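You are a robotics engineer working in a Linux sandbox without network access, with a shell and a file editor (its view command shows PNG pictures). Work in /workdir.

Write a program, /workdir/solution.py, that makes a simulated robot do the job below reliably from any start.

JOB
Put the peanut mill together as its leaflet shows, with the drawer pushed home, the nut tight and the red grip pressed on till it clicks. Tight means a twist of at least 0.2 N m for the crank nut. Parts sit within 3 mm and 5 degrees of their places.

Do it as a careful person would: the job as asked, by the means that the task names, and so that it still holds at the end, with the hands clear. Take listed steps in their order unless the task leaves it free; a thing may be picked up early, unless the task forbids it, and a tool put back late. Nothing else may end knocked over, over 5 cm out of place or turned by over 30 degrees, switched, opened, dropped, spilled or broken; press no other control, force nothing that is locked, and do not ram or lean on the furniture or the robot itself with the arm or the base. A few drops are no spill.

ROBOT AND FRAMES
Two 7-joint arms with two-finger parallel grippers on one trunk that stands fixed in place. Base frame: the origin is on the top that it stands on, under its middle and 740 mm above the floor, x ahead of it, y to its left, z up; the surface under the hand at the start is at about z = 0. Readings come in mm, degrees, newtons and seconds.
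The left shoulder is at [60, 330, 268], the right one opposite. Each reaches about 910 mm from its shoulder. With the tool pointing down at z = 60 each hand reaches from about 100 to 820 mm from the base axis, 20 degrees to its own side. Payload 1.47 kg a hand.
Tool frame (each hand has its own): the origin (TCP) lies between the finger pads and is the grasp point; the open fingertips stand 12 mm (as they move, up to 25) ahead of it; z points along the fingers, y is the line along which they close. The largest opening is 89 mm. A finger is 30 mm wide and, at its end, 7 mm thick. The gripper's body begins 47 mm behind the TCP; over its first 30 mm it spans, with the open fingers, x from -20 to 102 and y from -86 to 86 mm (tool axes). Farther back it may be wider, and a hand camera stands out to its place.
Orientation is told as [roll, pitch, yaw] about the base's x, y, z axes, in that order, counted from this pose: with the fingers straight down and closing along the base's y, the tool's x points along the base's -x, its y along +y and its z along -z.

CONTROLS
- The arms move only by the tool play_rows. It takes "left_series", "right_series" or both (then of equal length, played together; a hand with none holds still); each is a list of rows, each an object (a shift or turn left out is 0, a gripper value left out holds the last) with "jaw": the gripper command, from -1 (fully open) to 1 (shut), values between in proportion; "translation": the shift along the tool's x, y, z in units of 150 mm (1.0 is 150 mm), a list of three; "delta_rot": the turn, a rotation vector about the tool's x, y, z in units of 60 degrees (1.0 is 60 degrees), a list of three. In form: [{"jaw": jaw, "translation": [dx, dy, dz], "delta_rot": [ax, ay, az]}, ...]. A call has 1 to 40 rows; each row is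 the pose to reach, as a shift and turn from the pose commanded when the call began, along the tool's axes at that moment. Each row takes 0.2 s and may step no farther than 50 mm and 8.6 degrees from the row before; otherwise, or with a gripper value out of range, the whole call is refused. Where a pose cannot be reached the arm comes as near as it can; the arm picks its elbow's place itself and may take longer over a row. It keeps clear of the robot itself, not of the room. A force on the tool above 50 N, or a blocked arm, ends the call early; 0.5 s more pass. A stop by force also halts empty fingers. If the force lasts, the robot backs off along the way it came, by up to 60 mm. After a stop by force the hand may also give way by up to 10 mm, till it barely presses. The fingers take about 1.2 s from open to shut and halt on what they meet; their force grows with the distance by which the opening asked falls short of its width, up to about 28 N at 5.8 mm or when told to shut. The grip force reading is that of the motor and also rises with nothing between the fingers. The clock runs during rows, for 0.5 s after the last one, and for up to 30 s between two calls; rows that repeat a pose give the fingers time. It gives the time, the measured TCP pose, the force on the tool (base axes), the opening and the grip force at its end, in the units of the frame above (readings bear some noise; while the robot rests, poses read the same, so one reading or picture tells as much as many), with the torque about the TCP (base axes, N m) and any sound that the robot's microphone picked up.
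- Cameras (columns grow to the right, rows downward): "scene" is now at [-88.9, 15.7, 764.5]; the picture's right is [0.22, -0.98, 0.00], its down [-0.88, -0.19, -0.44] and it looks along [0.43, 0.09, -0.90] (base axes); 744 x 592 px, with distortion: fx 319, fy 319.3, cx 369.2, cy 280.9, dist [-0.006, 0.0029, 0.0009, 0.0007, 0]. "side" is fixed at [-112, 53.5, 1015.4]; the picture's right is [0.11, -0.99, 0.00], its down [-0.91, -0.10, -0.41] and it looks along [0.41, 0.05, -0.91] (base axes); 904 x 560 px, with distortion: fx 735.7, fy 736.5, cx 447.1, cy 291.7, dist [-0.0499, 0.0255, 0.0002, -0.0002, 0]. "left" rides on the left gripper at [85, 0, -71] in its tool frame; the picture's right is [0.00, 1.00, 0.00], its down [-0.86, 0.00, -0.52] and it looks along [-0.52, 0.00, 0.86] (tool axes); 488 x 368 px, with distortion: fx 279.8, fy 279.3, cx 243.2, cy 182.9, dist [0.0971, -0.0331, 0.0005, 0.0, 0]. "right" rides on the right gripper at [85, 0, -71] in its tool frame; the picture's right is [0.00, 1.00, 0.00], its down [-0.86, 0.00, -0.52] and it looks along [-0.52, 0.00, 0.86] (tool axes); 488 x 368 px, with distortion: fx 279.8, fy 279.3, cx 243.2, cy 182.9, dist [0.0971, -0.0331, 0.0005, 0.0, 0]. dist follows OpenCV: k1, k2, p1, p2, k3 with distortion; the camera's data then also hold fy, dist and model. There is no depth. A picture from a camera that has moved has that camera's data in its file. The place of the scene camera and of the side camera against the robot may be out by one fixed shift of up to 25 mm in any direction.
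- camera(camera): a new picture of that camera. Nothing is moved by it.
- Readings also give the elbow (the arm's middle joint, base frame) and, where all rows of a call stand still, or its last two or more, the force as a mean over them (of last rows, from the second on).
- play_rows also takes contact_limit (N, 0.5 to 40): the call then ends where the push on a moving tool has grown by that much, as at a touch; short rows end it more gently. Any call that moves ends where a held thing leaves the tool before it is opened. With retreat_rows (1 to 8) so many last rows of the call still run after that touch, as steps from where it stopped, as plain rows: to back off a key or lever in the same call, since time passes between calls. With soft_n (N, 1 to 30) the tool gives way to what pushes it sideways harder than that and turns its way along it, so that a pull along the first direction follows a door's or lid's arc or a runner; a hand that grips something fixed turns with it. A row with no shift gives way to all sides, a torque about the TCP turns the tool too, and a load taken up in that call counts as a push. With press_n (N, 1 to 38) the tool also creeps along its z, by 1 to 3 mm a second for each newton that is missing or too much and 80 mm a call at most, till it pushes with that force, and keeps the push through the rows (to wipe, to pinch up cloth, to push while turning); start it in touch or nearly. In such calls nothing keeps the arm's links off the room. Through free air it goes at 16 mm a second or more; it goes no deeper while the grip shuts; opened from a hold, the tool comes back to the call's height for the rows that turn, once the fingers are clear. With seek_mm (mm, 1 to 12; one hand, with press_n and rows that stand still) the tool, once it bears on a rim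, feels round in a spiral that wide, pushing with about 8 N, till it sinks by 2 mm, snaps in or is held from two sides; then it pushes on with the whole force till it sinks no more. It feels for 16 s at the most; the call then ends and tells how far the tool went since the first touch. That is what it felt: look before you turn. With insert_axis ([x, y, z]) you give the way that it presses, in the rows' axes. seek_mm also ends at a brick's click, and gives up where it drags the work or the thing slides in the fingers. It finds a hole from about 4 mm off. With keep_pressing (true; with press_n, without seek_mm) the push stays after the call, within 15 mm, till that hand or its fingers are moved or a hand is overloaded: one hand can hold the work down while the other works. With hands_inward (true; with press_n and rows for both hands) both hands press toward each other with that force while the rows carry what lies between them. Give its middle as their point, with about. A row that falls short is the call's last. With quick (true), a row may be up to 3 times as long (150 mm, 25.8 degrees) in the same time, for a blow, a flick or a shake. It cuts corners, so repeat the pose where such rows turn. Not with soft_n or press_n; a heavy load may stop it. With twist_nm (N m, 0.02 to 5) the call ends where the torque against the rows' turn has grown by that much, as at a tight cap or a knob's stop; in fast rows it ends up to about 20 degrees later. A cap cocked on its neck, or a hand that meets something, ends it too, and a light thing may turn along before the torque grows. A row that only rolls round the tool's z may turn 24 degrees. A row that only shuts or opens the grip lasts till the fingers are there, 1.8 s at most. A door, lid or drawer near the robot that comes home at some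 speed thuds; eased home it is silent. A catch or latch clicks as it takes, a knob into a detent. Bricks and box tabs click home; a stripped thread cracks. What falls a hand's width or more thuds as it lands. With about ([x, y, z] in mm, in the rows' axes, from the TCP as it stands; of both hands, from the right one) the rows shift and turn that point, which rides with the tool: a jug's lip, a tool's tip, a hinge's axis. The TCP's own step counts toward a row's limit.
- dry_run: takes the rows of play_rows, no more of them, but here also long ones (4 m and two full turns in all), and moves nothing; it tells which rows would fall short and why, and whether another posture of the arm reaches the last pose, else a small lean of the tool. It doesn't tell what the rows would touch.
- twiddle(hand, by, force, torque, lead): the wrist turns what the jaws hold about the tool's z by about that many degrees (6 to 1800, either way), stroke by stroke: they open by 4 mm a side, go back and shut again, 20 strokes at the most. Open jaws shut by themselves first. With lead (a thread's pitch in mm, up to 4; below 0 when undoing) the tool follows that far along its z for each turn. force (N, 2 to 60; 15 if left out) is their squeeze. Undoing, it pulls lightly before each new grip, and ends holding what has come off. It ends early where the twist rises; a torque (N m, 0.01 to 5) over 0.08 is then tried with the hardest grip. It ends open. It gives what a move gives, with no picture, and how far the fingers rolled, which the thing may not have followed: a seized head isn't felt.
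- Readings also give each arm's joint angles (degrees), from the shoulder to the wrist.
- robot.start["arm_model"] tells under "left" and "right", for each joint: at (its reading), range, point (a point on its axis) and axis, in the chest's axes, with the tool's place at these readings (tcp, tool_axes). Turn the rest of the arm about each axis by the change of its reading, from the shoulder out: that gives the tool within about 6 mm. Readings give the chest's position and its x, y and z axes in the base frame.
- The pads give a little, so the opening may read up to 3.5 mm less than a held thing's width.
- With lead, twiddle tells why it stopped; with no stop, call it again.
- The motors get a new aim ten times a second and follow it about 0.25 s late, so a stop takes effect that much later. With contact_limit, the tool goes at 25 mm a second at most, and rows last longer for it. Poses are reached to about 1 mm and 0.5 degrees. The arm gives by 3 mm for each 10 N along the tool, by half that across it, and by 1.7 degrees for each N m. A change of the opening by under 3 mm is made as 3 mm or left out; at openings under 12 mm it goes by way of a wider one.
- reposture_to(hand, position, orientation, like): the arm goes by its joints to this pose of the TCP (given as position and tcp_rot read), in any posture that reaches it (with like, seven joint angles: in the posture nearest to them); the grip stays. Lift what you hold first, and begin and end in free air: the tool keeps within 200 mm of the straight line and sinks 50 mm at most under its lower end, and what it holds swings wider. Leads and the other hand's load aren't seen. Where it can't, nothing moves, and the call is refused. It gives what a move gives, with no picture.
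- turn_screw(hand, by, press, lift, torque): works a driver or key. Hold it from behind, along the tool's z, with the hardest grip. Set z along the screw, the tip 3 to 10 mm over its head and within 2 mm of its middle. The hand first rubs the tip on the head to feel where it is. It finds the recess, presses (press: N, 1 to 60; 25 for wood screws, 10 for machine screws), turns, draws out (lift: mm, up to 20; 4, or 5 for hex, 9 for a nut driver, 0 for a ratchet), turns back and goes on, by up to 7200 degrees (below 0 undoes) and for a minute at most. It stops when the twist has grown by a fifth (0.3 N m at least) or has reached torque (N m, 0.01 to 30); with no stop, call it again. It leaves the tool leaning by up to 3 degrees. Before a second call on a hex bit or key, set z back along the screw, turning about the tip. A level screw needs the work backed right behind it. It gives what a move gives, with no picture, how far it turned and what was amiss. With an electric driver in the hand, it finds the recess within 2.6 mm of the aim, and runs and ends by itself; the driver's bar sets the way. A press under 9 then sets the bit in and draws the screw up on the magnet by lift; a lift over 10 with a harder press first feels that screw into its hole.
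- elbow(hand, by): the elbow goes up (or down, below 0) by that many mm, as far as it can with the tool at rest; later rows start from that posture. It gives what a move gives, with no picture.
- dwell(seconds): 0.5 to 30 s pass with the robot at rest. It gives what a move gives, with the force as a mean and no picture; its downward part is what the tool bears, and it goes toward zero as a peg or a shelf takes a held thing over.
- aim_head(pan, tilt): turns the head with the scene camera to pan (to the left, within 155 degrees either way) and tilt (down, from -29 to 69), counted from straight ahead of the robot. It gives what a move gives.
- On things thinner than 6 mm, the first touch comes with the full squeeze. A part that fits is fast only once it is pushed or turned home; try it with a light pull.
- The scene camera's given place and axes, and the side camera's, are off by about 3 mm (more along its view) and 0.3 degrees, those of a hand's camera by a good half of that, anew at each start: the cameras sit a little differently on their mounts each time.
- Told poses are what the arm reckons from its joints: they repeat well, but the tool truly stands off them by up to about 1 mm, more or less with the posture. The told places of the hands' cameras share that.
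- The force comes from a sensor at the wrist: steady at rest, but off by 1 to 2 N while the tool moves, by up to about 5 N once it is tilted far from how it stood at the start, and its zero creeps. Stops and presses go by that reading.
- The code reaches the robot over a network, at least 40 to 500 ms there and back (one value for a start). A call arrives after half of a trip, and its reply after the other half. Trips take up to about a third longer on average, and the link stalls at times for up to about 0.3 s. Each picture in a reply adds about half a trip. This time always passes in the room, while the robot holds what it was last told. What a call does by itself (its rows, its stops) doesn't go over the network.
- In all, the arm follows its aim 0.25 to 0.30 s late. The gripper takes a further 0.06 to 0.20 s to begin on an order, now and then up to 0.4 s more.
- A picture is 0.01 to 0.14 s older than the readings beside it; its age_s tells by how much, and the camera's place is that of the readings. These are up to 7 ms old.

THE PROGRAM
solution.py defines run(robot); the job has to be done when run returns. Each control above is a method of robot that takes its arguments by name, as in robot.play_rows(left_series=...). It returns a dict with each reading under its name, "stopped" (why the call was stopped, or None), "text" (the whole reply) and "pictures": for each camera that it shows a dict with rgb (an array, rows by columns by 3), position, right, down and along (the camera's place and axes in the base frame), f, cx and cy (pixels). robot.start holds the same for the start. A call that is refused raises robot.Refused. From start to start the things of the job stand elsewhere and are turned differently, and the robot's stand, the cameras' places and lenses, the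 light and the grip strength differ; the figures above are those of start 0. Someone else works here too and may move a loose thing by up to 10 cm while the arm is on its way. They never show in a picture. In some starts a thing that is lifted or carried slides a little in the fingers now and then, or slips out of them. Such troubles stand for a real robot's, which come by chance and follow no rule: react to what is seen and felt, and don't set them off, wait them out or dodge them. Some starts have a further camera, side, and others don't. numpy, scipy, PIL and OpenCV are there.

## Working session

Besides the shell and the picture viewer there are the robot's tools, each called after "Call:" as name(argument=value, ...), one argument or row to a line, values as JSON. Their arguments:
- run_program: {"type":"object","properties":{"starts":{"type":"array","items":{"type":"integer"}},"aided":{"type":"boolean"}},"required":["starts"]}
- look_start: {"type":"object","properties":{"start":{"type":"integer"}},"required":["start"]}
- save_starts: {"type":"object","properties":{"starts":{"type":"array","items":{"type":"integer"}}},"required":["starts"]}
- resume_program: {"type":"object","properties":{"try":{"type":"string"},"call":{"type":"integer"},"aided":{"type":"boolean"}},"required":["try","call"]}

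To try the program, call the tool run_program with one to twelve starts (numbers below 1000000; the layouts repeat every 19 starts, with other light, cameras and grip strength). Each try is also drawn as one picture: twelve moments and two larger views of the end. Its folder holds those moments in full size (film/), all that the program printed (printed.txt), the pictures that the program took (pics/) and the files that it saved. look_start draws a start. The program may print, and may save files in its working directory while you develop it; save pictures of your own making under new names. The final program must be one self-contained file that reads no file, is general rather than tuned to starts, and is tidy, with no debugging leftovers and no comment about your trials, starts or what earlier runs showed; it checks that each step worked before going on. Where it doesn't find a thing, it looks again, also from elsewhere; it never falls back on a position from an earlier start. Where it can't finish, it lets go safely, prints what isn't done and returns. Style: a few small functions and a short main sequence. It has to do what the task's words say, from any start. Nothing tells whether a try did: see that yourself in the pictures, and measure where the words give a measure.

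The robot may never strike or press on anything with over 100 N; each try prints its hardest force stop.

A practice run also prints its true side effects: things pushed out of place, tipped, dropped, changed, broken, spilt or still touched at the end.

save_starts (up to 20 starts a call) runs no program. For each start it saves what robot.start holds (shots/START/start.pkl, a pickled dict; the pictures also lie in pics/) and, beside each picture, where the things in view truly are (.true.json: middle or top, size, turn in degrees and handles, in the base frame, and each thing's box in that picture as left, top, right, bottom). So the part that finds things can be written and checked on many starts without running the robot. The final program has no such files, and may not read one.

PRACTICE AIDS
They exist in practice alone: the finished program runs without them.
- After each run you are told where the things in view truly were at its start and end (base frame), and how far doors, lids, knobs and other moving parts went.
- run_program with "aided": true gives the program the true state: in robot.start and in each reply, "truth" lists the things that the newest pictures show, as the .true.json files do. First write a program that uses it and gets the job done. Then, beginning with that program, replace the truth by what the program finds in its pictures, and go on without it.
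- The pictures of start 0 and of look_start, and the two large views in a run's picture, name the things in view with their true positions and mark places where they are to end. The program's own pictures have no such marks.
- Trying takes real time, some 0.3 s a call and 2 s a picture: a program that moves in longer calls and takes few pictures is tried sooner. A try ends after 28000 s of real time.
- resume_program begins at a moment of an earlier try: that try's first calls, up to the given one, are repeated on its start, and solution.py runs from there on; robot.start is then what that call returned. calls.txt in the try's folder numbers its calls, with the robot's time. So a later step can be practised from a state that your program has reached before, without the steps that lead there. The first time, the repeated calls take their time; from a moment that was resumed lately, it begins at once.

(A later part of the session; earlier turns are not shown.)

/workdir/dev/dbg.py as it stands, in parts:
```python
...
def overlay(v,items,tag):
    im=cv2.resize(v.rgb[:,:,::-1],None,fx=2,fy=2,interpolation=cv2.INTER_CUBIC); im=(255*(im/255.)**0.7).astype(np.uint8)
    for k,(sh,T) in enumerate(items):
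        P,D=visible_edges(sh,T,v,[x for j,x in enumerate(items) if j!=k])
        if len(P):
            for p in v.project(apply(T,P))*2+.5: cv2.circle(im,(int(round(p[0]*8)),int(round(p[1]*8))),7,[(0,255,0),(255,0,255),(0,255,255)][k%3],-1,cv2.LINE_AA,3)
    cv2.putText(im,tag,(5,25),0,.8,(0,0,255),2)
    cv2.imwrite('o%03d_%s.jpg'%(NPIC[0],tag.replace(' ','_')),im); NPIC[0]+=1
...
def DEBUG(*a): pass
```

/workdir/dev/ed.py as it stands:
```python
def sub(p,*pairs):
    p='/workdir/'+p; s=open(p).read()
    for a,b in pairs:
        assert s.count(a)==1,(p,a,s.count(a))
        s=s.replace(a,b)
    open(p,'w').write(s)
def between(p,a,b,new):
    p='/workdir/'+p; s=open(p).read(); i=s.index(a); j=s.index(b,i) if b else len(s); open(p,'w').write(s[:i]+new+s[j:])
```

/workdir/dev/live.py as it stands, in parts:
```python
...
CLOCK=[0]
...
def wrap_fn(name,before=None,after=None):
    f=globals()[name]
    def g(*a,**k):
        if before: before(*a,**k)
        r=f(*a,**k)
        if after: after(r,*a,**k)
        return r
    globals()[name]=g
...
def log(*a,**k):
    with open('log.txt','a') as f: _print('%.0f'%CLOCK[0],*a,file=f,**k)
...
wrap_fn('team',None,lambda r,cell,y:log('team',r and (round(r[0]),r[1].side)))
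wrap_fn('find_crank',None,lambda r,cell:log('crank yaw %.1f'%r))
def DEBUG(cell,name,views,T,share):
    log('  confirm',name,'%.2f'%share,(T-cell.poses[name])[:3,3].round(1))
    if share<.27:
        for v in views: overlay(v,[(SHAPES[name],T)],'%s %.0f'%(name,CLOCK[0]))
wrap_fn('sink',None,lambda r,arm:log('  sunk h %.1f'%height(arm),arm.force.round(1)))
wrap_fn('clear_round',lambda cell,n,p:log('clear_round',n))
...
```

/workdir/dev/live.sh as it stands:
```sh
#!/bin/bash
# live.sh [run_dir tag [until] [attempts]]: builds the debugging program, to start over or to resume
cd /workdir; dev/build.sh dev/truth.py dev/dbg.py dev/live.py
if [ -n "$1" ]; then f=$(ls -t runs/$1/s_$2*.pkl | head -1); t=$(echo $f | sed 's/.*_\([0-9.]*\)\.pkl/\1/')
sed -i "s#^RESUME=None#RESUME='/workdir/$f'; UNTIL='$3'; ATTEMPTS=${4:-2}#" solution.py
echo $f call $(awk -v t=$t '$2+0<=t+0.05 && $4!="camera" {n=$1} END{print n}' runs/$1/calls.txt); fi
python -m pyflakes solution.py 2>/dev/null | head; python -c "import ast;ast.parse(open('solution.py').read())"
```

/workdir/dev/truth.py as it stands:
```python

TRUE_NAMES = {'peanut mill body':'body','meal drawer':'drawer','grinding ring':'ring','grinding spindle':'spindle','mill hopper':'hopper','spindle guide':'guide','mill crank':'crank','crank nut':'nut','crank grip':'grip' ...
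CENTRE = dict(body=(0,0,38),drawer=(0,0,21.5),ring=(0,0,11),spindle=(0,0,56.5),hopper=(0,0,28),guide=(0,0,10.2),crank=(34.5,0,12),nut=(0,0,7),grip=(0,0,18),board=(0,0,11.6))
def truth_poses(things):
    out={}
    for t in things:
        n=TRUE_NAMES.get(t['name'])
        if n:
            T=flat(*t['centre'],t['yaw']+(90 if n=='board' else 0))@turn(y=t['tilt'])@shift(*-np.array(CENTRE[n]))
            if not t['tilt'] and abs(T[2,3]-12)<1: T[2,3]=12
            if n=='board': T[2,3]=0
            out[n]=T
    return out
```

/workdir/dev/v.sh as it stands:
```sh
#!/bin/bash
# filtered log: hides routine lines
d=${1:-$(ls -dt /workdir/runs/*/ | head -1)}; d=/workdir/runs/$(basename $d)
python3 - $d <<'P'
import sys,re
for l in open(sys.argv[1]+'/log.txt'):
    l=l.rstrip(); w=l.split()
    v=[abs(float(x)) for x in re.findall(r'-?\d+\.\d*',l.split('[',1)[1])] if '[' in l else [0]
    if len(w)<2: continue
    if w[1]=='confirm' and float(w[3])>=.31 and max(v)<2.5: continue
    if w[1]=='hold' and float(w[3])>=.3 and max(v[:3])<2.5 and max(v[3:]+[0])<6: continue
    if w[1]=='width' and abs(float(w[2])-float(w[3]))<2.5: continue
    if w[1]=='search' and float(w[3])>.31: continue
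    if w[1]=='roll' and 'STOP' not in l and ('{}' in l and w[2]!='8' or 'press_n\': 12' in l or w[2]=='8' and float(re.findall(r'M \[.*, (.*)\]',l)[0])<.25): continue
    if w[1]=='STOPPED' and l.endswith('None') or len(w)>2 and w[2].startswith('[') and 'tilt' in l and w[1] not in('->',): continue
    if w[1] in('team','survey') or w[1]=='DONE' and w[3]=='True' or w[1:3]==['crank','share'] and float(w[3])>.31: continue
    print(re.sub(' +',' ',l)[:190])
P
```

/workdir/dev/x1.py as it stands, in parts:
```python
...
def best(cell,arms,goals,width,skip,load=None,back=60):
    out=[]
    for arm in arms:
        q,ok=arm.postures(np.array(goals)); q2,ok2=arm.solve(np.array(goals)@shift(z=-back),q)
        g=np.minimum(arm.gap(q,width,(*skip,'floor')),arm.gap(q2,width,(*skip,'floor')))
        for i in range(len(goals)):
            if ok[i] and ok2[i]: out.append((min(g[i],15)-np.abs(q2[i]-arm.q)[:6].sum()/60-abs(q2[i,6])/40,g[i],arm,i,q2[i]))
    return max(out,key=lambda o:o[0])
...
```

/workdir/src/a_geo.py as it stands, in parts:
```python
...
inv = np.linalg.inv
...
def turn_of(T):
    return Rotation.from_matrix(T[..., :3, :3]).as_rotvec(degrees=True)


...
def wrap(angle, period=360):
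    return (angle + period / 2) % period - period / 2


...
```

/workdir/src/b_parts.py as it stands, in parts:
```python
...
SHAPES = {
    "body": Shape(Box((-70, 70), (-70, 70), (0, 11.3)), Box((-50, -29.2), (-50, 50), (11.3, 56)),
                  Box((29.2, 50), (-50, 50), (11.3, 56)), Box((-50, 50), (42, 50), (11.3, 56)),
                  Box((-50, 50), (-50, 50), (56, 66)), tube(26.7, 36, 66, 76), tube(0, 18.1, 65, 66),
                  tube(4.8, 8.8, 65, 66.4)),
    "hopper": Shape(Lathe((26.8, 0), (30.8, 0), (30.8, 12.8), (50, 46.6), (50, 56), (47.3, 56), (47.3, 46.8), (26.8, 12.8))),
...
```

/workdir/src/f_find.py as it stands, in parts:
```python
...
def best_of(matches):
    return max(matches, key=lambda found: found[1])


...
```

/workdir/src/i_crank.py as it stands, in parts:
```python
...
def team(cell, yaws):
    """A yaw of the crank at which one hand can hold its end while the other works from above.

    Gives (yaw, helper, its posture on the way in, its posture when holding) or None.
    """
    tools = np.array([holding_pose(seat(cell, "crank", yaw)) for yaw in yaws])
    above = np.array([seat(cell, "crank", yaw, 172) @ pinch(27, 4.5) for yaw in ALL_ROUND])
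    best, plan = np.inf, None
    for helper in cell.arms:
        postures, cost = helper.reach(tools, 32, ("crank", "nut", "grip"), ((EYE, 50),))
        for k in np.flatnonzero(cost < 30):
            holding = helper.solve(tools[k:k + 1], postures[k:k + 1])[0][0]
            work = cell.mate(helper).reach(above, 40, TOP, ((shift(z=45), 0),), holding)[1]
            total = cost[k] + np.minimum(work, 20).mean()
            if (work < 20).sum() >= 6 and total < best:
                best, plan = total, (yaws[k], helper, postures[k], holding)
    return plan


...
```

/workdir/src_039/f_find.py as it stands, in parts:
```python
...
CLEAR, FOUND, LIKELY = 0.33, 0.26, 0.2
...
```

```bash
cd /workdir/dev; export OMP_NUM_THREADS=1; sed -i '/^ *if DEBUG:/d; /^DEBUG = None/d' ../src/*.py; grep -n DEBUG ../src/*.py dbg.py truth.py mock.py; cat dbg.py; python - <<'E'
from ed import sub,between
between('dev/live.py',"def DEBUG(cell,name,views,T,share):","wrap_fn('sink'","""FITS=[];MATCHES=[]
wrap_fn('fit',None,lambda r,*a,**k:FITS.append(r))
wrap_fn('match',None,lambda r,*a,**k:MATCHES.append(r))
_confirm=confirm
def confirm(cell,name,views,*a,**k):
    MATCHES.clear(); FITS.clear(); last=cell.poses[name]; r=_confirm(cell,name,views,*a,**k); T,share=MATCHES[0]; best=best_of(MATCHES)
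    if best[1]>max(FOUND,share+.07): T,share=best
    log('  confirm',name,'%.2f'%share,(T-last)[:3,3].round(1))
    if share<.27:
        for v in views: overlay(v,[(SHAPES[name],T)],'%s %.0f'%(name,CLOCK[0]))
    return r
_check_hold=check_hold
def check_hold(cell,arm,*views):
    FITS.clear(); name,old=arm.held
    try: _check_hold(cell,arm,*views)
    finally:
        if FITS:
            log('  hold',name,'%.2f'%FITS[0][1],'slid %.2f'%best_of(FITS)[1] if len(FITS)>1 else '',(arm.held[1]-old)[:3,3].round(1),turn_of(arm.held[1]@inv(old)).round())
            if best_of(FITS)[1]<.25:
                for v in views: overlay(v,[(SHAPES[name],best_of(FITS)[0])],'hold %s %.0f'%(name,CLOCK[0]))
""")
sub('dev/live.py',("wrap_fn('find_crank',None,lambda r,cell:log('crank yaw %.1f'%r))","wrap_fn('find_crank',lambda cell:FITS.clear(),lambda r,cell:log('crank yaw %.1f'%r,'share %.2f'%best_of(FITS)[1],len(FITS)))"))
E
sed -n 60,95p live.py; (timeout 560 python mock.py 0 1 2 3 5 6 7 8 9 > /tmp/m1.txt 2>&1 &); timeout 560 python mock.py 10 11 12 13 14 15 16 17 18 > /tmp/m2.txt 2>&1; sleep 20; cat /tmp/m1.txt /tmp/m2.txt
```

```text
dbg.py:39:def DEBUG(*a): pass

import pickle,time,os
np.set_printoptions(precision=2,suppress=True,linewidth=170)
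NPIC=[0]
def overlay(v,items,tag):
    im=cv2.resize(v.rgb[:,:,::-1],None,fx=2,fy=2,interpolation=cv2.INTER_CUBIC); im=(255*(im/255.)**0.7).astype(np.uint8)
    for k,(sh,T) in enumerate(items):
        P,D=visible_edges(sh,T,v,[x for j,x in enumerate(items) if j!=k])
        if len(P):
            for p in v.project(apply(T,P))*2+.5: cv2.circle(im,(int(round(p[0]*8)),int(round(p[1]*8))),7,[(0,255,0),(255,0,255),(0,255,255)][k%3],-1,cv2.LINE_AA,3)
    cv2.putText(im,tag,(5,25),0,.8,(0,0,255),2)
    cv2.imwrite('o%03d_%s.jpg'%(NPIC[0],tag.replace(' ','_')),im); NPIC[0]+=1
def say(tag,arm,r):
    print('%-14s t=%.0f p=%s F=%s M=%s w=%.1f gf=%.0f %s %s'%(tag,r['clock'],arm.T[:3,3].round(1),arm.force.round(1),np.array(r[arm.side+'_moment']).round(2),arm.width,r[arm.side+'_grasp_force'],(r['stopped'] or '')[:70],{k:v for k,v in r.items() if k not in STD and v and 'mean force' not in k and 'joints allow' not in k and 'stopped in' not in k}or''))
STD={'clock','stopped','text','pictures','truth','chest position','chest axes','head pan, tilt','arm_model'}|{s+k for s in('left','right') for k in('_position','_tcp_rot','_wrist_force','_moment','_gripper_width','_grasp_force','_joint angles','_elbow')}
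def pose(T): return '%s tilt %.1f yaw %.1f'%(T[:3,3].round(2),tilt_of(T),heading(T[:3,0]))

def restore(robot,path):
    cell=Cell(robot); cell.poses,cell.board,st=pickle.load(open(path,'rb'))
    for a,(l,h) in zip(cell.arms,st): a.lens,a.held=l,h
    return cell
_call=Arm.call; VERB=True
def dcall(self,control,**k):
    q0=self.q
    try:
        r=_call(self,control,**k)
        if control=='reposture_to' and (r['stopped'] or np.abs(self.q-k['like']).max()>15): print('STOPPED',q0.round(),np.round(k['like']),self.q.round(),r['stopped'])
        return r
    except self.cell.robot.Refused as e:
        if VERB: print('REFUSED',control,self.q.round(),np.round(k.get('like',0)),str(e)[:300], self.gap(np.array(k['like'])).round() if 'like' in k else '')
        raise
Arm.call=dcall
_line=Arm.line
def dline(self,goal,step=30,turning=8,**o):
    r=_line(self,goal,step,turning,**o); e=norm((goal-self.T)[:3,3])
    if VERB>1 or (e>3 and not r['stopped']) or (r['stopped'] and 'contact' not in r['stopped'] and 'touch' not in r['stopped']): print('LINE',self.side,'t=%.1f miss %.1f'%(r['clock'],e),self.force.round(1),r['stopped'],{k:v for k,v in r.items() if k not in STD and v and 'mean force' not in k})
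    return r
Arm.line=dline
def DEBUG(*a): pass
def confirm(cell,name,views,*a,**k):
    MATCHES.clear(); FITS.clear(); last=cell.poses[name]; r=_confirm(cell,name,views,*a,**k); T,share=MATCHES[0]; best=best_of(MATCHES)
    if best[1]>max(FOUND,share+.07): T,share=best
    log('  confirm',name,'%.2f'%share,(T-last)[:3,3].round(1))
    if share<.27:
        for v in views: overlay(v,[(SHAPES[name],T)],'%s %.0f'%(name,CLOCK[0]))
    return r
_check_hold=check_hold
def check_hold(cell,arm,*views):
    FITS.clear(); name,old=arm.held
    try: _check_hold(cell,arm,*views)
    finally:
        if FITS:
            log('  hold',name,'%.2f'%FITS[0][1],'slid %.2f'%best_of(FITS)[1] if len(FITS)>1 else '',(arm.held[1]-old)[:3,3].round(1),turn_of(arm.held[1]@inv(old)).round())
            if best_of(FITS)[1]<.25:
                for v in views: overlay(v,[(SHAPES[name],best_of(FITS)[0])],'hold %s %.0f'%(name,CLOCK[0]))
wrap_fn('sink',None,lambda r,arm:log('  sunk h %.1f'%height(arm),arm.force.round(1)))
wrap_fn('clear_round',lambda cell,n,p:log('clear_round',n))
_steer=steer
def steer(arm,p,step=10,**o):
    r=_steer(arm,p,step,**o)
    if r['stopped']: log('  touch',arm.held[0],'h %.1f'%height(arm),'miss',(arm.T@arm.held[1]-p)[:3,3].round(1),'F',arm.force.round(1))
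    return r
_roll=roll
def roll(arm,a,step,**o):
    r=_roll(arm,a,step,**o); log('  roll %.0f'%a,o,'z %.1f'%arm.T[2,3],'F',arm.force.round(1),'M',r[arm.side+'_moment'],'q7 %.0f'%arm.q[6],'STOP' if r['stopped'] else ''); return r
def dline(self,goal,step=30,turning=8,**o):
    r=_line(self,goal,step,turning,**o); e=norm((goal-self.T)[:3,3])
    if not self.held and r['stopped'] or e>3 and not r['stopped']: log('  line',self.side,'miss %.1f'%e,self.force.round(1),'stopped' if r['stopped'] else [v for k,v in r.items() if 'reach' in k])
    return r
Arm.line=dline
if RESUME:
    def run(robot):
        cell=Cell(robot); cell.poses,cell.board,cell.mill,st=pickle.load(open(RESUME,'rb')); tag=os.path.basename(RESUME).split('_')[1]
        for a,x in zip(cell.arms,st): a.lens,a.held,a.helping,a.grip=x
        if tag=='trouble': recover(cell)
0 rin:l0/0 t0 >(228,-83) dra:r0/0 rin:l0/0 spi:r7/90 hop:l0/0 gui:l0/0 team300r cra:l0/0 team300r nut:l0/0 team300r team-60r gri:l60/90 [room5] t82 >(296,-159) gri:l22/60 36 [2739. 1609.   19.]
1 gri:l8/90 t82 >(198,-83) dra:r0/0 rin:l15/15 spi:l0/0 hop:l0/0 gui:l0/0 team290r cra:l0/0 team290r nut:l0/0 team290r team-70r gri:l7/75 34 [2856. 1872.   22.]
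2 dra:r0/0 rin:l30/30 t0 >(310,120) rin:l0/0 spi:l0/0 hop:l0/0 gui:l0/0 team300r cra:l0/0 team300r nut:l0/0 team300r team-60r gri:l8/90 40 [2963. 1675.   24.]
3 dra:r0/0 rin:l0/0 spi:l0/0 hop:l0/0 gui:l0/0 team60l cra:l0/0 team60l nut:r0/0 team60l team60l gri:r30/30 28 [2588. 1580.   19.]
5 dra:r0/0 [room5] rin:l0/0 spi:l0/0 hop:l0/0 gui:l0/0 team300r cra:l0/0 team300r nut:l0/0 team300r team-60r gri:l7/75 17 [2505. 1525.   18.]
6 body+14mm0 bod:l0/0 dra:r0/0 rin:l0/0 spi:l0/0 hop:l0/0 gui:l0/0 team60l cra:l0/0 team60l nut:r0/0 team60l team60l gri:r8/90 [room-7] 22 [2782. 1986.   20.]
7 dra:r0/0 rin:l0/0 spi:l0/0 hop:l0/0 gui:l0/0 team300r cra:r0/0 team60l nut:r0/0 team60l team60l gri:l8/90 t82 >(251,-91) gri:r7/75 22 [2807. 1803.   21.]
8 dra:r0/0 rin:r18/0 spi:r7/90 hop:l15/15 gui:l0/0 team290r cra:r0/0 team70l nut:r0/0 team70l team70l gri:r37/45 20 [3306. 2092.   22.]
9 dra:l0/0 rin:l0/0 spi:r0/0 hop:l0/0 gui:l0/0 team300r cra:r0/0 team60l nut:r0/0 team60l team60l gri:r37/114 t82 >(325,-159) gri:r22/60 21 [2914. 1570.   24.]
10 rin:r0/0 t0 >(350,-150) dra:r0/0 rin:l0/0 spi:l0/0 [room10] hop:l0/0 gui:l0/0 team300r cra:l0/0 team300r nut:l0/0 team300r team-60r gri:l22/60 35 [2644. 1539.   22.]
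11 dra:r0/0 rin:r0/0 spi:r0/0 hop:l0/0 gui:l0/0 team300r cra:l0/0 t0 >(459,133) cra:l0/0 team300r nut:l30/30 team300r team-60r gri:l22/60 30 [2972. 1845.   21.]
12 dra:l0/0 rin:l8/15 spi:l0/0 hop:l0/0 gui:l0/0 team60l cra:r0/0 team60l nut:r0/0 team60l team60l gri:r7/75 33 [2527. 1470.   20.]
13 body+20mm8 bod:r0/0 dra:r0/0 rin:l15/15 spi:r0/0 hop:l15/15 gui:r0/0 team60l cra:r0/0 team60l nut:r0/0 team60l team60l gri:r7/75 36 [3393. 2446.   22.]
14 dra:l0/0 rin:l0/0 spi:r0/0 hop:l0/0 gui:l0/0 team290r cra:l0/0 team290r nut:l0/0 team290r team-70r gri:l52/30 21 [3020. 2089.   20.]
15 dra:r0/0 rin:l0/0 spi:r0/0 hop:r0/0 gui:l0/0 team290r cra:r0/0 team140r nut:l0/0 FAIL the right arm finds no way in ['fit_nut', 'prepare_top', 'travel'] 21 [2736. 1742.   17.]
16 gri:r8/90 t82 >(416,-11) dra:l0/0 rin:l29/15 spi:l0/0 hop:l0/0 gui:r15/15 team300r cra:r0/0 team300r nut:l0/0 team300r team-60r gri:l8/90 28 [2976. 1824.   26.]
17 body+30mm8 bod:l0/0 dra:r0/0 rin:l15/15 spi:l0/0 hop:l0/0 gui:l0/0 team300r cra:l0/0 team300r nut:l0/0 [room10] team300r team-60r gri:l7/75 21 [2645. 1833.   16.]
18 dra:r0/0 rin:l15/15 spi:l0/0 hop:l0/0 gui:l0/0 team300r cra:l0/0 team300r nut:l15/15 team300r team-60r gri:l22/60 20 [2727. 1689.   18.]
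```

```bash
cd /workdir/dev; export OMP_NUM_THREADS=1; python - <<'E'
from ed import sub
sub('src/i_crank.py',("""        for k in np.flatnonzero(cost < 30):
            holding""","""        cost += np.abs(wrap(np.array(yaws) - (65 if helper.side == "left" else -65))) / 45
        for k in np.flatnonzero(cost < 30):
            holding"""))
sub('dev/dbg.py',("def DEBUG(*a): pass",""))
E
(timeout 560 python mock.py 15 7 > /tmp/m1.txt 2>&1 &); timeout 560 python mock.py 8 9 > /tmp/m2.txt 2>&1; sleep 8; cat /tmp/m1.txt /tmp/m2.txt; cd ..; dev/live.sh
```

```text
15 dra:r0/0 rin:l0/0 spi:r0/0 hop:r0/0 gui:l0/0 team290r cra:r0/0 team290r nut:l0/0 team290r team-70r gri:l15/15 39 [3002. 1798.   21.]
7 dra:r0/0 rin:l0/0 spi:l0/0 hop:l0/0 gui:l0/0 team300r cra:r0/0 team60l nut:r0/0 team60l team60l gri:l8/90 t82 >(251,-91) gri:r7/75 36 [2807. 1803.   21.]
8 dra:r0/0 rin:r18/0 spi:r7/90 hop:l15/15 gui:l0/0 team290r cra:r0/0 team70l nut:r0/0 team70l team70l gri:r37/45 36 [3306. 2092.   22.]
9 dra:l0/0 rin:l0/0 spi:r0/0 hop:l0/0 gui:l0/0 team300r cra:r0/0 team60l nut:r0/0 team60l team60l gri:r37/114 t82 >(325,-159) gri:r22/60 34 [2914. 1570.   24.]
```

Call:
run_program(
  starts=[76,77,78,80],
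)

```text
start 76: the program ran to its end; ended at 945 s after 522 calls; force stops 0; side effects: none; picture: runs/041_start76/film.png
truly, at the start (base frame, mm): peanut mill body middle [361.0, 30.0, 50.0], turned -95.0 degrees; meal drawer middle [214.0, 185.0, 34.0], turned -35.0 degrees; grinding ring middle [195.0, 42.0, 23.0], turned -170.0 degrees; grinding spindle middle [348.0, -94.0, 22.0], turned 63.0 degrees; mill hopper middle [403.0, 380.0, 40.0], turned 69.0 degrees; spindle guide middle [363.0, 199.0, 22.0], turned 23.0 degrees; mill crank middle [481.0, -209.0, 24.0], turned -44.0 degrees; crank nut middle [386.0, -248.0, 19.0], turned -175.0 degrees; crank grip middle [120.0, -254.0, 13.0], turned 63.0 degrees; lid finial middle [440.0, 117.0, 647.0], turned -90.0 degrees; peanut mill board middle [351.0, 65.0, 12.0], turned -91.0 degrees; new year tray board middle [560.0, -53.0, 626.0], turned -90.0 degrees; peanut mill leaflet middle [643.0, 82.0, 133.0], turned -90.0 degrees; window lid middle [590.0, 212.0, 661.0], turned -90.0 degrees
truly, at the end (base frame, mm): peanut mill body middle [361.0, 30.0, 50.0], turned -95.0 degrees; meal drawer middle [341.0, 32.0, 46.0], turned -95.0 degrees; grinding ring middle [361.0, 30.0, 89.0], turned -173.0 degrees; grinding spindle middle [361.0, 29.0, 126.0], turned -37.0 degrees; mill hopper middle [362.0, 29.0, 116.0], turned 7.0 degrees; spindle guide middle [361.0, 29.0, 147.0], turned 21.0 degrees; mill crank middle [358.0, -5.0, 170.0], turned -96.0 degrees; crank nut middle [361.0, 28.0, 179.0], turned 176.0 degrees; crank grip middle [354.0, -40.0, 185.0], turned -78.0 degrees; peanut mill board middle [351.0, 65.0, 12.0], turned -91.0 degrees
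944 The mill is put together.

start 77: the program ran to its end; ended at 984 s after 572 calls; force stops 0; side effects: none; picture: runs/041_start77/film.png
truly, at the start (base frame, mm): peanut mill body middle [332.0, 32.0, 50.0], turned -93.0 degrees; meal drawer middle [245.0, 262.0, 34.0], turned 98.0 degrees; grinding ring middle [214.0, -300.0, 23.0], turned 77.0 degrees; grinding spindle middle [462.0, -186.0, 69.0], turned 100.0 degrees; mill hopper middle [401.0, 317.0, 40.0], turned 12.0 degrees; spindle guide middle [436.0, 181.0, 22.0], turned -93.0 degrees; mill crank middle [440.0, -277.0, 24.0], turned -23.0 degrees; crank nut middle [328.0, -118.0, 19.0], turned -141.0 degrees; crank grip middle [228.0, 24.0, 25.0], turned -55.0 degrees; peanut mill board middle [342.0, 31.0, 12.0], turned -93.0 degrees; roast peanut dish middle [452.0, -259.0, 649.0], turned -90.0 degrees; lid finial middle [440.0, 67.0, 647.0], turned -90.0 degrees; green pea dish middle [452.0, -353.0, 649.0], turned -90.0 degrees; new year tray board middle [560.0, -103.0, 626.0], turned -90.0 degrees; new year tray middle [580.0, -85.0, 643.0], turned -90.0 degrees; peanut mill leaflet middle [646.0, 62.0, 133.0], turned -90.0 degrees
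truly, at the end (base frame, mm): peanut mill body middle [332.0, 31.0, 50.0], turned -93.0 degrees; meal drawer middle [312.0, 33.0, 46.0], turned -93.0 degrees; grinding ring middle [332.0, 31.0, 89.0], turned -13.0 degrees; grinding spindle middle [332.0, 31.0, 126.0], turned 84.0 degrees; mill hopper middle [332.0, 31.0, 116.0], turned -36.0 degrees; spindle guide middle [332.0, 31.0, 147.0], turned -98.0 degrees; mill crank middle [330.0, -2.0, 171.0], turned -94.0 degrees; crank nut middle [332.0, 30.0, 179.0], turned 138.0 degrees; crank grip middle [328.0, -37.0, 186.0], turned -156.0 degrees
224 drawer, attempt 1: the drawer slipped out
369 ring, attempt 1: the ring slipped out
984 The mill is put together.

start 78: the program ran to its end; ended at 883 s after 540 calls; force stops 0; side effects: none; picture: runs/041_start78/film.png
truly, at the start (base frame, mm): peanut mill body middle [378.0, -34.0, 50.0], turned 90.0 degrees; meal drawer middle [228.0, 149.0, 34.0], turned 125.0 degrees; grinding ring middle [192.0, -270.0, 20.0], turned 57.0 degrees; grinding spindle middle [369.0, -139.0, 69.0], turned -137.0 degrees; mill hopper middle [364.0, 330.0, 40.0], turned 170.0 degrees; spindle guide middle [455.0, 155.0, 22.0], turned -90.0 degrees; mill crank middle [382.0, -320.0, 24.0], turned -42.0 degrees; crank nut middle [392.0, -220.0, 19.0], turned 160.0 degrees; crank grip middle [231.0, 14.0, 25.0], turned 133.0 degrees; peanut mill board middle [370.0, 0.0, 12.0], turned -90.0 degrees
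truly, at the end (base frame, mm): peanut mill body middle [378.0, -34.0, 50.0], turned 90.0 degrees; meal drawer middle [398.0, -34.0, 46.0], turned 90.0 degrees; grinding ring middle [378.0, -34.0, 89.0], turned -157.0 degrees; grinding spindle middle [378.0, -34.0, 126.0], turned -33.0 degrees; mill hopper middle [379.0, -34.0, 116.0], turned 113.0 degrees; spindle guide middle [378.0, -34.0, 147.0], turned -152.0 degrees; mill crank middle [378.0, 0.0, 171.0], turned 91.0 degrees; crank nut middle [378.0, -33.0, 179.0], turned -61.0 degrees; crank grip middle [377.0, 35.0, 186.0], turned -17.0 degrees
606 nut, attempt 1: the nut is not between the fingers
882 The mill is put together.

start 80: the program ran to its end; ended at 1047 s after 586 calls; force stops 0; side effects: none; picture: runs/041_start80/film.png
truly, at the start (base frame, mm): peanut mill body middle [377.0, -41.0, 50.0], turned 113.0 degrees; meal drawer middle [138.0, 6.0, 31.0], turned 174.0 degrees; grinding ring middle [176.0, -289.0, 23.0], turned 86.0 degrees; grinding spindle middle [472.0, -309.0, 69.0], turned -65.0 degrees; mill hopper middle [413.0, 348.0, 40.0], turned -124.0 degrees; spindle guide middle [365.0, 131.0, 22.0], turned 175.0 degrees; mill crank middle [279.0, -341.0, 24.0], turned -17.0 degrees; crank nut middle [310.0, -186.0, 19.0], turned 35.0 degrees; crank grip middle [162.0, -129.0, 25.0], turned -109.0 degrees; peanut mill board middle [320.0, 0.0, 12.0], turned -90.0 degrees; peanut mill leaflet middle [596.0, 56.0, 133.0], turned -90.0 degrees; new year tray board middle [510.0, -153.0, 626.0], turned -90.0 degrees; lid finial middle [390.0, 17.0, 647.0], turned -90.0 degrees; new year tray middle [530.0, -135.0, 643.0], turned -90.0 degrees; window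 lid middle [540.0, 112.0, 661.0], turned -90.0 degrees
truly, at the end (base frame, mm): peanut mill body middle [353.0, -36.0, 50.0], turned 122.0 degrees; meal drawer middle [371.0, -26.0, 46.0], turned 122.0 degrees; grinding ring middle [354.0, -37.0, 89.0], turned 27.0 degrees; grinding spindle middle [353.0, -36.0, 126.0], turned 121.0 degrees; mill hopper middle [353.0, -36.0, 116.0], turned -180.0 degrees; spindle guide middle [353.0, -36.0, 147.0], turned 118.0 degrees; mill crank middle [335.0, -8.0, 171.0], turned 122.0 degrees; crank nut middle [353.0, -36.0, 179.0], turned 154.0 degrees; crank grip middle [317.0, 22.0, 186.0], turned -7.0 degrees
353 ring, attempt 1: the fingers missed the ring
1047 The mill is put together.
```

```bash
cd /workdir; cp -r src src_041; for s in 76 77; do echo == $s; dev/v.sh 041_start$s; done
```

```text
== 76
103 search spindle 0.30
140 clasp ring right tilt 0/0 [194.42 41.87 12. ] tilt 0.0 yaw 0.0
157 set_down ring
166 touch ring h 0.4 miss [0.1 0.1 8.4] F [-0.2 0.2 -1.8]
174 clasp drawer right tilt 0/0 [213.18 184.46 12. ] tilt 0.0 yaw -35.2
195 confirm body 0.30 [ 1.3 0.1 -0. ]
198 confirm body 0.27 [ 1.3 -0.4 -0. ]
227 line right miss 5.3 [-1.1 0.8 0. ] stopped
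248 clasp ring right tilt 0/0 [226.61 -82. 12. ] tilt 0.0 yaw -0.1
278 touch ring h 73.8 miss [-0.1 0.4 13.8] F [-0.2 0.2 -1.9]
286 sunk h 66.2 [-0.6 0. 2.5]
296 confirm spindle 0.29 [-0.5 -0.4 -0.2]
296 clasp spindle right tilt 7/90 [ 399.1 -116.12 29.05] tilt 97.0 yaw -22.8
313 hold spindle 0.37 slid 0.44 [-2.8 0.2 1.2] [-0. -1. -0.]
331 touch spindle h 55.4 miss [-0. 0.2 3.9] F [0.6 0.3 0.2]
331 sunk h 55.4 [0.6 0.3 0.2]
349 clasp hopper left tilt 0/0 [403.31 379.65 12. ] tilt 0.0 yaw 0.6
388 touch hopper h 74.1 miss [0.2 0.2 4.1] F [-0.3 0.7 0.5]
388 sunk h 74.1 [-0.3 0.7 0.5]
399 clasp guide left tilt 0/0 [363.13 198.03 12. ] tilt 0.0 yaw 21.6
416 hold guide 0.58 [0. 0.1 0.6] [-0. 1. -9.]
432 touch guide h 124.4 miss [0.1 0.2 5.6] F [-0.7 0.6 0.4]
433 sunk h 124.3 [-1. 0.9 0.5]
445 clasp crank left tilt 0/0 [ 457.51 -186.53 12. ] tilt 0.0 yaw -44.0
473 touch crank h 156.7 miss [ 0.4 -0.5 15.3] F [-0.6 0.4 0.4]
474 sunk h 156.7 [-0.8 0.6 0.7]
482 roll 70 {'press_n': 2} z 192.8 F [-0.6 0.2 0.3] M [0.02, -0.08, 0.02] q7 -16
484 sunk h 145.0 [-0.7 0.9 0.5]
492 crank yaw -50.2 share 0.59 3
497 crank yaw -49.9 share 0.59 3
499 crank yaw -49.8 share 0.59 3
510 roll 10 {'twist_nm': 0.1} z 187.3 F [-0.1 0.5 0. ] M [-0.07, -0.02, 0.04] q7 -15
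517 crank yaw -60.2 share 0.60 3
520 clasp nut left tilt 0/0 [ 385.79 -248.11 12. ] tilt 0.0 yaw 0.0
565 touch nut h 165.2 miss [0.6 0.3 5.2] F [0.1 1.2 0.4]
567 sunk h 165.1 [-0.2 0.8 0.4]
682 roll 320 {'press_n': 12, 'twist_nm': 0.1} z 199.2 F [-1.9 -0.5 -0.1] M [-0.06, -0.01, -0.09] q7 -95 STOP
690 roll 8 {} z 202.6 F [1.5 1.8 0.2] M [-0.03, -0.13, 0.29] q7 -2
691 roll 8 {} z 202.5 F [1.6 3.5 0.3] M [-0.02, -0.09, 0.38] q7 -9
711 crank yaw -62.5 share 0.58 3
727 clasp grip left tilt 60/90 [ 128.02 -269.4 10.5 ] tilt 81.9 yaw 117.2
748 line left miss 11.1 [-0.9 0.4 -0.3] ["row 2 (row 2: the arm would meet the robot's body; short by 4.0 mm and 0.0 degrees)"]
749 line left miss 29.6 [-1.1 0.6 -0.2] ["row 1 (row 1: the arm would meet the robot's body; short by 8.0 mm and 0.0 degrees)"]
749 set_down grip
755 touch grip h 42.8 miss [ 1.4 -1.9 20.3] F [-0.8 0.2 1.4]
760 confirm grip 0.04 [1.6 2.6 0. ]
760 look_round grip
777 -> True [ 312.9 -153.27 22.53] tilt 82.0 yaw 108.3
777 clasp grip left tilt 22/60 [ 312.9 -153.27 22.53] tilt 82.0 yaw 108.3
825 confirm crank 0.40 [-1.1 2.7 1.3]
836 touch grip h 156.4 miss [ 0.9 -0.4 4.9] F [-0.4 0.4 1.9]
836 sunk h 156.4 [-0.4 0.4 1.9]
855 line left miss 3.0 [-0.5 0.4 0.5] stopped
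857 line right miss 1.4 [ 0.7 1. -0.1] stopped
862 HEARD snap
886 crank yaw -59.3 share 0.58 3
897 roll 36 {'twist_nm': 0.1} z 201.6 F [-0.1 0.8 0. ] M [-0.09, -0.04, 0.0] q7 -51
904 crank yaw -95.7 share 0.52 3
916 roll 0 {'twist_nm': 0.1} z 201.6 F [-0.6 0.6 0.3] M [-0.09, -0.06, 0.01] q7 -51
933 roll 0 {'twist_nm': 0.1} z 201.6 F [-0.4 0.7 0.4] M [-0.1, -0.07, 0.02] q7 39
944 The mill is put together.
== 77
106 search grip 0.26
141 clasp grip right tilt 22/60 [237.28 10.78 22.53] tilt 82.0 yaw 125.2
166 set_down grip
170 REFUSED reposture_to [ 48. -6. 9. 145. 12. 14. -28.] [ 35. 7. 10. 160. 5. -36. -6.] it found no way there; nothing moved [41.]
181 touch grip h 0.1 miss [ 0.4 -0. 8.1] F [-1.9 -0.3 2.9]
199 clasp drawer right tilt 0/0 [245.06 262.51 12. ] tilt 0.0 yaw 98.2
224 SLIP reposture_to drawer [271.77 243.38 66.35] tilt 7.9 yaw 141.0
224 drawer, attempt 1: the drawer slipped out
233 confirm drawer 0.08 [-0.1 0.1 0.1]
233 look_round drawer
252 -> True [255.97 252.35 12. ] tilt 0.0 yaw 117.6
252 clasp drawer right tilt 0/0 [255.97 252.35 12. ] tilt 0.0 yaw 117.6
290 confirm body 0.06 [ 0. 0.7 -0. ]
292 confirm body 0.00 [0. 0. 0.]
323 line right miss 4.7 [-0.9 0.2 0.4] stopped
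336 confirm drawer 0.24 [2.2 1.1 0.2]
350 clasp ring left tilt 15/15 [ 213.73 -301.29 12. ] tilt 0.0 yaw 0.0
369 SLIP play_rows ring [ 216.34 -298.06 48.2 ] tilt 0.1 yaw 0.1
369 ring, attempt 1: the ring slipped out
392 clasp ring left tilt 15/15 [ 215.74 -299.42 12. ] tilt 0.0 yaw 0.1
422 touch ring h 74.6 miss [ 0.2 -0.8 14.6] F [-0.1 0.1 -0.8]
433 sunk h 66.9 [-0.1 0. 1.3]
443 confirm spindle 0.30 [-0.1 1.2 0. ]
443 clasp spindle left tilt 0/0 [ 460.72 -184.35 12. ] tilt 0.0 yaw 0.0
477 touch spindle h 59.4 miss [-0.1 0.1 7.9] F [-0.1 -0.6 -1.4]
478 sunk h 59.3 [-0.1 -0.4 0.8]
488 clasp hopper left tilt 0/0 [399.76 317.22 12. ] tilt 0.0 yaw -0.1
524 touch hopper h 75.2 miss [-0.1 -0.4 5.2] F [-0.7 -0.9 0.2]
526 sunk h 75.1 [-0.8 -0.6 0.6]
536 clasp guide left tilt 0/0 [434.57 181.07 12. ] tilt 0.0 yaw 26.0
552 hold guide 0.55 [ 0. -0. -0.1] [-0. -0. 8.]
559 confirm spindle 0.29 [-0.1 -0.1 0. ]
567 touch guide h 125.0 miss [0.3 0.3 6.2] F [-0.8 -0.3 0.7]
568 sunk h 125.2 [-0.8 0.1 0.9]
584 clasp crank right tilt 0/0 [ 408.17 -264.94 12. ] tilt 0.0 yaw -22.8
613 touch crank h 156.6 miss [-0.1 0.2 15.2] F [0. 0.2 0.7]
615 sunk h 156.6 [-0.8 -0.2 1.2]
622 roll 70 {'press_n': 2} z 192.2 F [0.1 1.9 0.6] M [0.05, 0.05, 0.03] q7 122
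626 sunk h 146.7 [-0.3 0.4 1.1]
633 crank yaw -62.4 share 0.61 3
638 crank yaw -62.5 share 0.59 3
642 clasp nut left tilt 0/0 [ 326.48 -117.56 12. ] tilt 0.0 yaw 0.0
693 touch nut h 164.8 miss [-0.1 -0.3 4.8] F [-0.9 -0.2 0.9]
693 sunk h 164.8 [-0.9 -0.2 0.9]
800 roll 325 {'press_n': 12, 'twist_nm': 0.1} z 197.8 F [-1.3 0.1 0.4] M [0.05, -0.04, -0.06] q7 -81 STOP
814 roll 8 {} z 202.5 F [2.2 1.9 0.4] M [0.05, -0.09, 0.25] q7 -41
824 roll 8 {} z 202.1 F [1.6 2.4 1.1] M [0.08, -0.03, 0.28] q7 -18
841 crank yaw -63.8 share 0.56 3
843 clasp grip left tilt 0/0 [455.41 -63.88 12. ] tilt 0.0 yaw 30.1
873 confirm crank 0.33 [-1.5 3. 0.5]
884 touch grip h 156.1 miss [ 0.8 -0.1 4.6] F [-0.4 -0.8 1.8]
884 sunk h 156.1 [-0.4 -0.8 1.8]
897 line left miss 2.6 [-0.1 0. 1.2] stopped
899 line right miss 1.4 [-10.4 4.3 5.3] stopped
909 HEARD snap
932 crank yaw -63.2 share 0.61 3
942 roll 30 {'twist_nm': 0.1} z 202.4 F [ 0.5 -0.4 0.3] M [0.09, -0.08, -0.02] q7 -46
949 crank yaw -93.3 share 0.58 3
959 roll 0 {'twist_nm': 0.1} z 201.4 F [-0.4 -0.1 0.7] M [0.04, -0.05, -0.03] q7 -46
974 roll 0 {'twist_nm': 0.1} z 201.0 F [-0.4 -0.5 1.3] M [0.02, -0.04, -0.03] q7 44
984 The mill is put together.
```

```bash
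cd /workdir; for s in 78 80; do echo == $s; dev/v.sh 041_start$s; done
```

```text
== 78
128 clasp drawer right tilt 0/0 [228.19 149.54 12. ] tilt 0.0 yaw 125.4
154 confirm body 0.18 [-0.2 -0.3 -0. ]
159 confirm body 0.30 [ 0.1 1.6 -0. ]
186 line right miss 6.2 [1.4 0.5 0.1] stopped
216 clasp ring left tilt 27/45 [ 196.53 -269.67 9.36] tilt 22.4 yaw 176.1
234 set_down ring
244 touch ring h 0.6 miss [ 0.1 -0. 8.6] F [ 0.4 -1.1 -0.2]
251 clasp ring left tilt 0/0 [280.91 119.47 12. ] tilt 0.0 yaw -0.2
278 touch ring h 66.7 miss [0.2 0.3 6.7] F [-0.4 0.3 -1.5]
281 sunk h 66.5 [-0.6 0.5 2.4]
290 clasp spindle left tilt 0/0 [ 368.84 -138.68 12. ] tilt 0.0 yaw 0.0
323 touch spindle h 57.1 miss [ 0.1 -0.1 5.6] F [-0.2 0. -1.5]
325 sunk h 57.1 [-0.2 -0.1 0.4]
334 clasp hopper left tilt 0/0 [364. 329.88 12. ] tilt 0.0 yaw 1.3
371 touch hopper h 74.6 miss [-0. -0.7 4.6] F [-0.6 0. 0.2]
371 sunk h 74.6 [-0.6 0. 0.2]
381 clasp guide left tilt 0/0 [454.8 154.63 12. ] tilt 0.0 yaw 29.7
401 confirm spindle 0.24 [-0.2 0.3 0. ]
403 confirm spindle 0.30 [-0.7 0.1 0. ]
411 touch guide h 124.7 miss [ 0.2 -0. 5.9] F [-0.3 0.5 0.3]
412 sunk h 124.7 [-0.5 0.5 0.6]
422 clasp crank left tilt 0/0 [ 356.63 -297.52 12. ] tilt 0.0 yaw -41.7
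445 touch crank h 157.4 miss [ 0.8 -0.2 16. ] F [-0.4 0.1 0.1]
447 sunk h 157.4 [-0.6 0.5 0.3]
454 roll 70 {'press_n': 2} z 190.1 F [-0.3 0.2 0.4] M [0.0, -0.09, 0.0] q7 -10
456 sunk h 145.1 [-0.2 0.2 0.7]
463 crank yaw -59.3 share 0.65 3
467 crank yaw -59.3 share 0.66 3
470 clasp nut left tilt 0/0 [ 391.79 -219.9 12. ] tilt 0.0 yaw 0.0
507 touch nut h 164.6 miss [ 0.4 -0.4 4.6] F [-0.5 -0.3 0.5]
507 sunk h 164.6 [-0.5 -0.3 0.5]
604 line left miss 5.1 [-2.1 -2. 1.6] []
606 nut, attempt 1: the nut is not between the fingers
634 crank yaw -27.7 share 0.31 48
639 crank yaw -27.4 share 0.28 48
653 roll 33 {'twist_nm': 0.1} z 186.9 F [-0.8 -0.3 -0.3] M [0.0, -0.02, -0.01] q7 -11
659 crank yaw -60.8 share 0.45 3
694 roll 320 {'press_n': 12, 'twist_nm': 0.1} z 199.7 F [-1.5 0.1 -0.5] M [0.06, -0.05, -0.06] q7 -86 STOP
702 roll 8 {} z 202.8 F [ 1.7 2.3 -0.4] M [0.01, -0.11, 0.33] q7 -4
718 crank yaw -60.9 share 0.62 3
720 clasp grip left tilt 7/75 [217.63 25.01 22.53] tilt 82.0 yaw -47.8
751 confirm crank 0.39 [-1.5 2.8 0.1]
760 touch grip h 156.0 miss [ 0.4 -1. 4.5] F [-0.7 -2.3 0.9]
760 sunk h 156.0 [-0.7 -2.3 0.9]
776 line left miss 2.4 [ 0.1 -0.2 0.7] stopped
778 line right miss 1.4 [4. 0.4 1.2] stopped
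784 HEARD snap
804 crank yaw -61.4 share 0.62 3
816 roll -100 {'twist_nm': 0.1} z 201.3 F [-0.8 -1. -0.1] M [-0.03, -0.08, 0.0] q7 87
823 crank yaw 38.5 share 0.58 3
841 roll -52 {'twist_nm': 0.1} z 200.7 F [ 1.6 -0.4 -0.5] M [0.13, -0.16, -0.01] q7 -48
848 crank yaw 90.2 share 0.60 3
858 roll 0 {'twist_nm': 0.1} z 201.1 F [ 0.5 -0.9 -0.5] M [0.15, 0.02, -0.01] q7 -47
872 roll 0 {'twist_nm': 0.1} z 200.9 F [ 0. -0.8 -0.1] M [0.15, 0.02, -0.02] q7 42
882 The mill is put together.
== 80
142 clasp body right tilt 0/0 [376.24 -41.37 12. ] tilt 0.0 yaw 112.4
157 line right miss 5.1 [10. 1.6 0.1] []
161 line right miss 4.7 [0. 0.7 0. ] []
164 confirm body 0.63 [ 1.2 4. -0. ]
167 clasp drawer right tilt 2/15 [143.91 4.74 8.38] tilt 16.7 yaw 174.2
183 set_down drawer
193 touch drawer h -0.7 miss [-0. 0.2 7.3] F [0.2 0.6 0.5]
201 clasp drawer left tilt 0/0 [230.97 120.92 12. ] tilt 0.0 yaw -120.2
260 line left miss 6.3 [ 1.1 -0.1 -0.1] stopped
292 clasp ring left tilt 30/30 [ 175.51 -289.36 12. ] tilt 0.0 yaw -0.0
311 set_down ring
323 touch ring h 0.5 miss [0.3 0.1 8.5] F [0. 0.7 0.9]
338 clasp ring right tilt 0/0 [231.33 119.88 12. ] tilt 0.0 yaw -60.0
353 ring, attempt 1: the fingers missed the ring
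368 confirm ring 0.04 [ 0.4 -0.6 0. ]
368 look_round ring
389 -> True [207.74 73.2 12. ] tilt 0.0 yaw -0.0
389 clasp ring left tilt 0/0 [207.74 73.2 12. ] tilt 0.0 yaw -0.0
423 touch ring h 66.8 miss [-0.3 -0.1 6.8] F [ 0.7 -0.7 -2.1]
426 sunk h 66.7 [-0.1 -0.9 2.3]
442 clasp spindle right tilt 0/0 [ 471.16 -309.23 12. ] tilt 0.0 yaw 0.0
480 touch spindle h 57.8 miss [0.2 0.4 6.3] F [ 0.8 1.5 -1.8]
481 sunk h 57.6 [ 0.8 1.1 -0.2]
498 clasp hopper left tilt 0/0 [412.52 347.87 12. ] tilt 0.0 yaw 0.2
531 touch hopper h 75.0 miss [ 0.2 -0.2 5. ] F [0.7 0. 0.4]
532 sunk h 74.8 [0.4 0.1 0.6]
543 clasp guide left tilt 0/0 [364.56 130.54 12. ] tilt 0.0 yaw 55.6
564 hold guide 0.63 [-0.7 0.3 0.9] [ 0. -0. 8.]
564 confirm spindle 0.28 [-0.8 0.2 -0. ]
576 touch guide h 125.2 miss [-0. -0.2 6.4] F [0.9 0.1 0.2]
577 sunk h 125.2 [0.7 0.3 0.3]
590 clasp crank left tilt 0/0 [ 246.88 -331.8 12. ] tilt 0.0 yaw -16.4
619 touch crank h 157.2 miss [ 0.1 -0.7 15.8] F [0.5 0.4 0.4]
621 sunk h 157.2 [0.6 0.3 0.3]
628 roll 70 {'press_n': 2} z 189.4 F [0.9 0.1 0.2] M [-0.04, 0.09, 0.01] q7 -7
632 sunk h 147.3 [1. 0.2 0.4]
640 crank yaw -53.4 share 0.60 3
645 crank yaw -53.4 share 0.60 3
646 crank yaw -53.3 share 0.60 3
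657 roll 7 {'twist_nm': 0.1} z 187.3 F [0.8 0.3 0.2] M [-0.02, 0.08, 0.01] q7 -8
664 crank yaw -59.8 share 0.62 3
667 clasp nut left tilt 0/0 [ 309.28 -186.16 12. ] tilt 0.0 yaw 0.0
709 touch nut h 165.3 miss [-0.1 0.3 5.3] F [ 0.8 0.4 -0.1]
711 sunk h 165.2 [ 0.8 0. -0.1]
826 roll 320 {'press_n': 12, 'twist_nm': 0.1} z 197.6 F [-1.3 -0.4 -0.3] M [0.1, 0.17, -0.14] q7 -105 STOP
833 roll 8 {} z 202.6 F [ 2.9 1.6 -0.1] M [0.08, 0.06, 0.29] q7 9
834 roll 8 {} z 202.7 F [3. 2.3 0.4] M [0.08, 0.04, 0.35] q7 1
856 crank yaw -61.5 share 0.62 3
858 clasp grip left tilt 7/75 [ 172.48 -143.34 22.55] tilt 82.1 yaw 128.1
912 touch grip h 157.1 miss [ 0.1 -1. 5.6] F [ 3.5 -1.9 1. ]
914 sunk h 156.7 [ 4. -3.3 2.2]
931 line left miss 3.1 [ 1.1 -0.2 0.4] stopped
942 HEARD snap
965 crank yaw -61.8 share 0.63 3
978 roll 100 {'twist_nm': 0.1} z 201.6 F [ 0.8 -0.3 -0.4] M [0.01, 0.06, -0.01] q7 -110
986 crank yaw -161.8 share 0.50 3
1001 roll 76 {'twist_nm': 0.1} z 201.5 F [ 0.9 -0.4 0. ] M [0.05, 0.09, -0.02] q7 -6
1009 crank yaw 121.4 share 0.51 3
1019 roll 0 {'twist_nm': 0.1} z 201.6 F [ 0.2 -1.2 -0.1] M [-0.02, 0.13, 0.0] q7 -7
1035 roll 0 {'twist_nm': 0.1} z 201.9 F [ 0.3 -0.1 -0.1] M [0.03, 0.07, 0.0] q7 83
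1047 The mill is put together.
```

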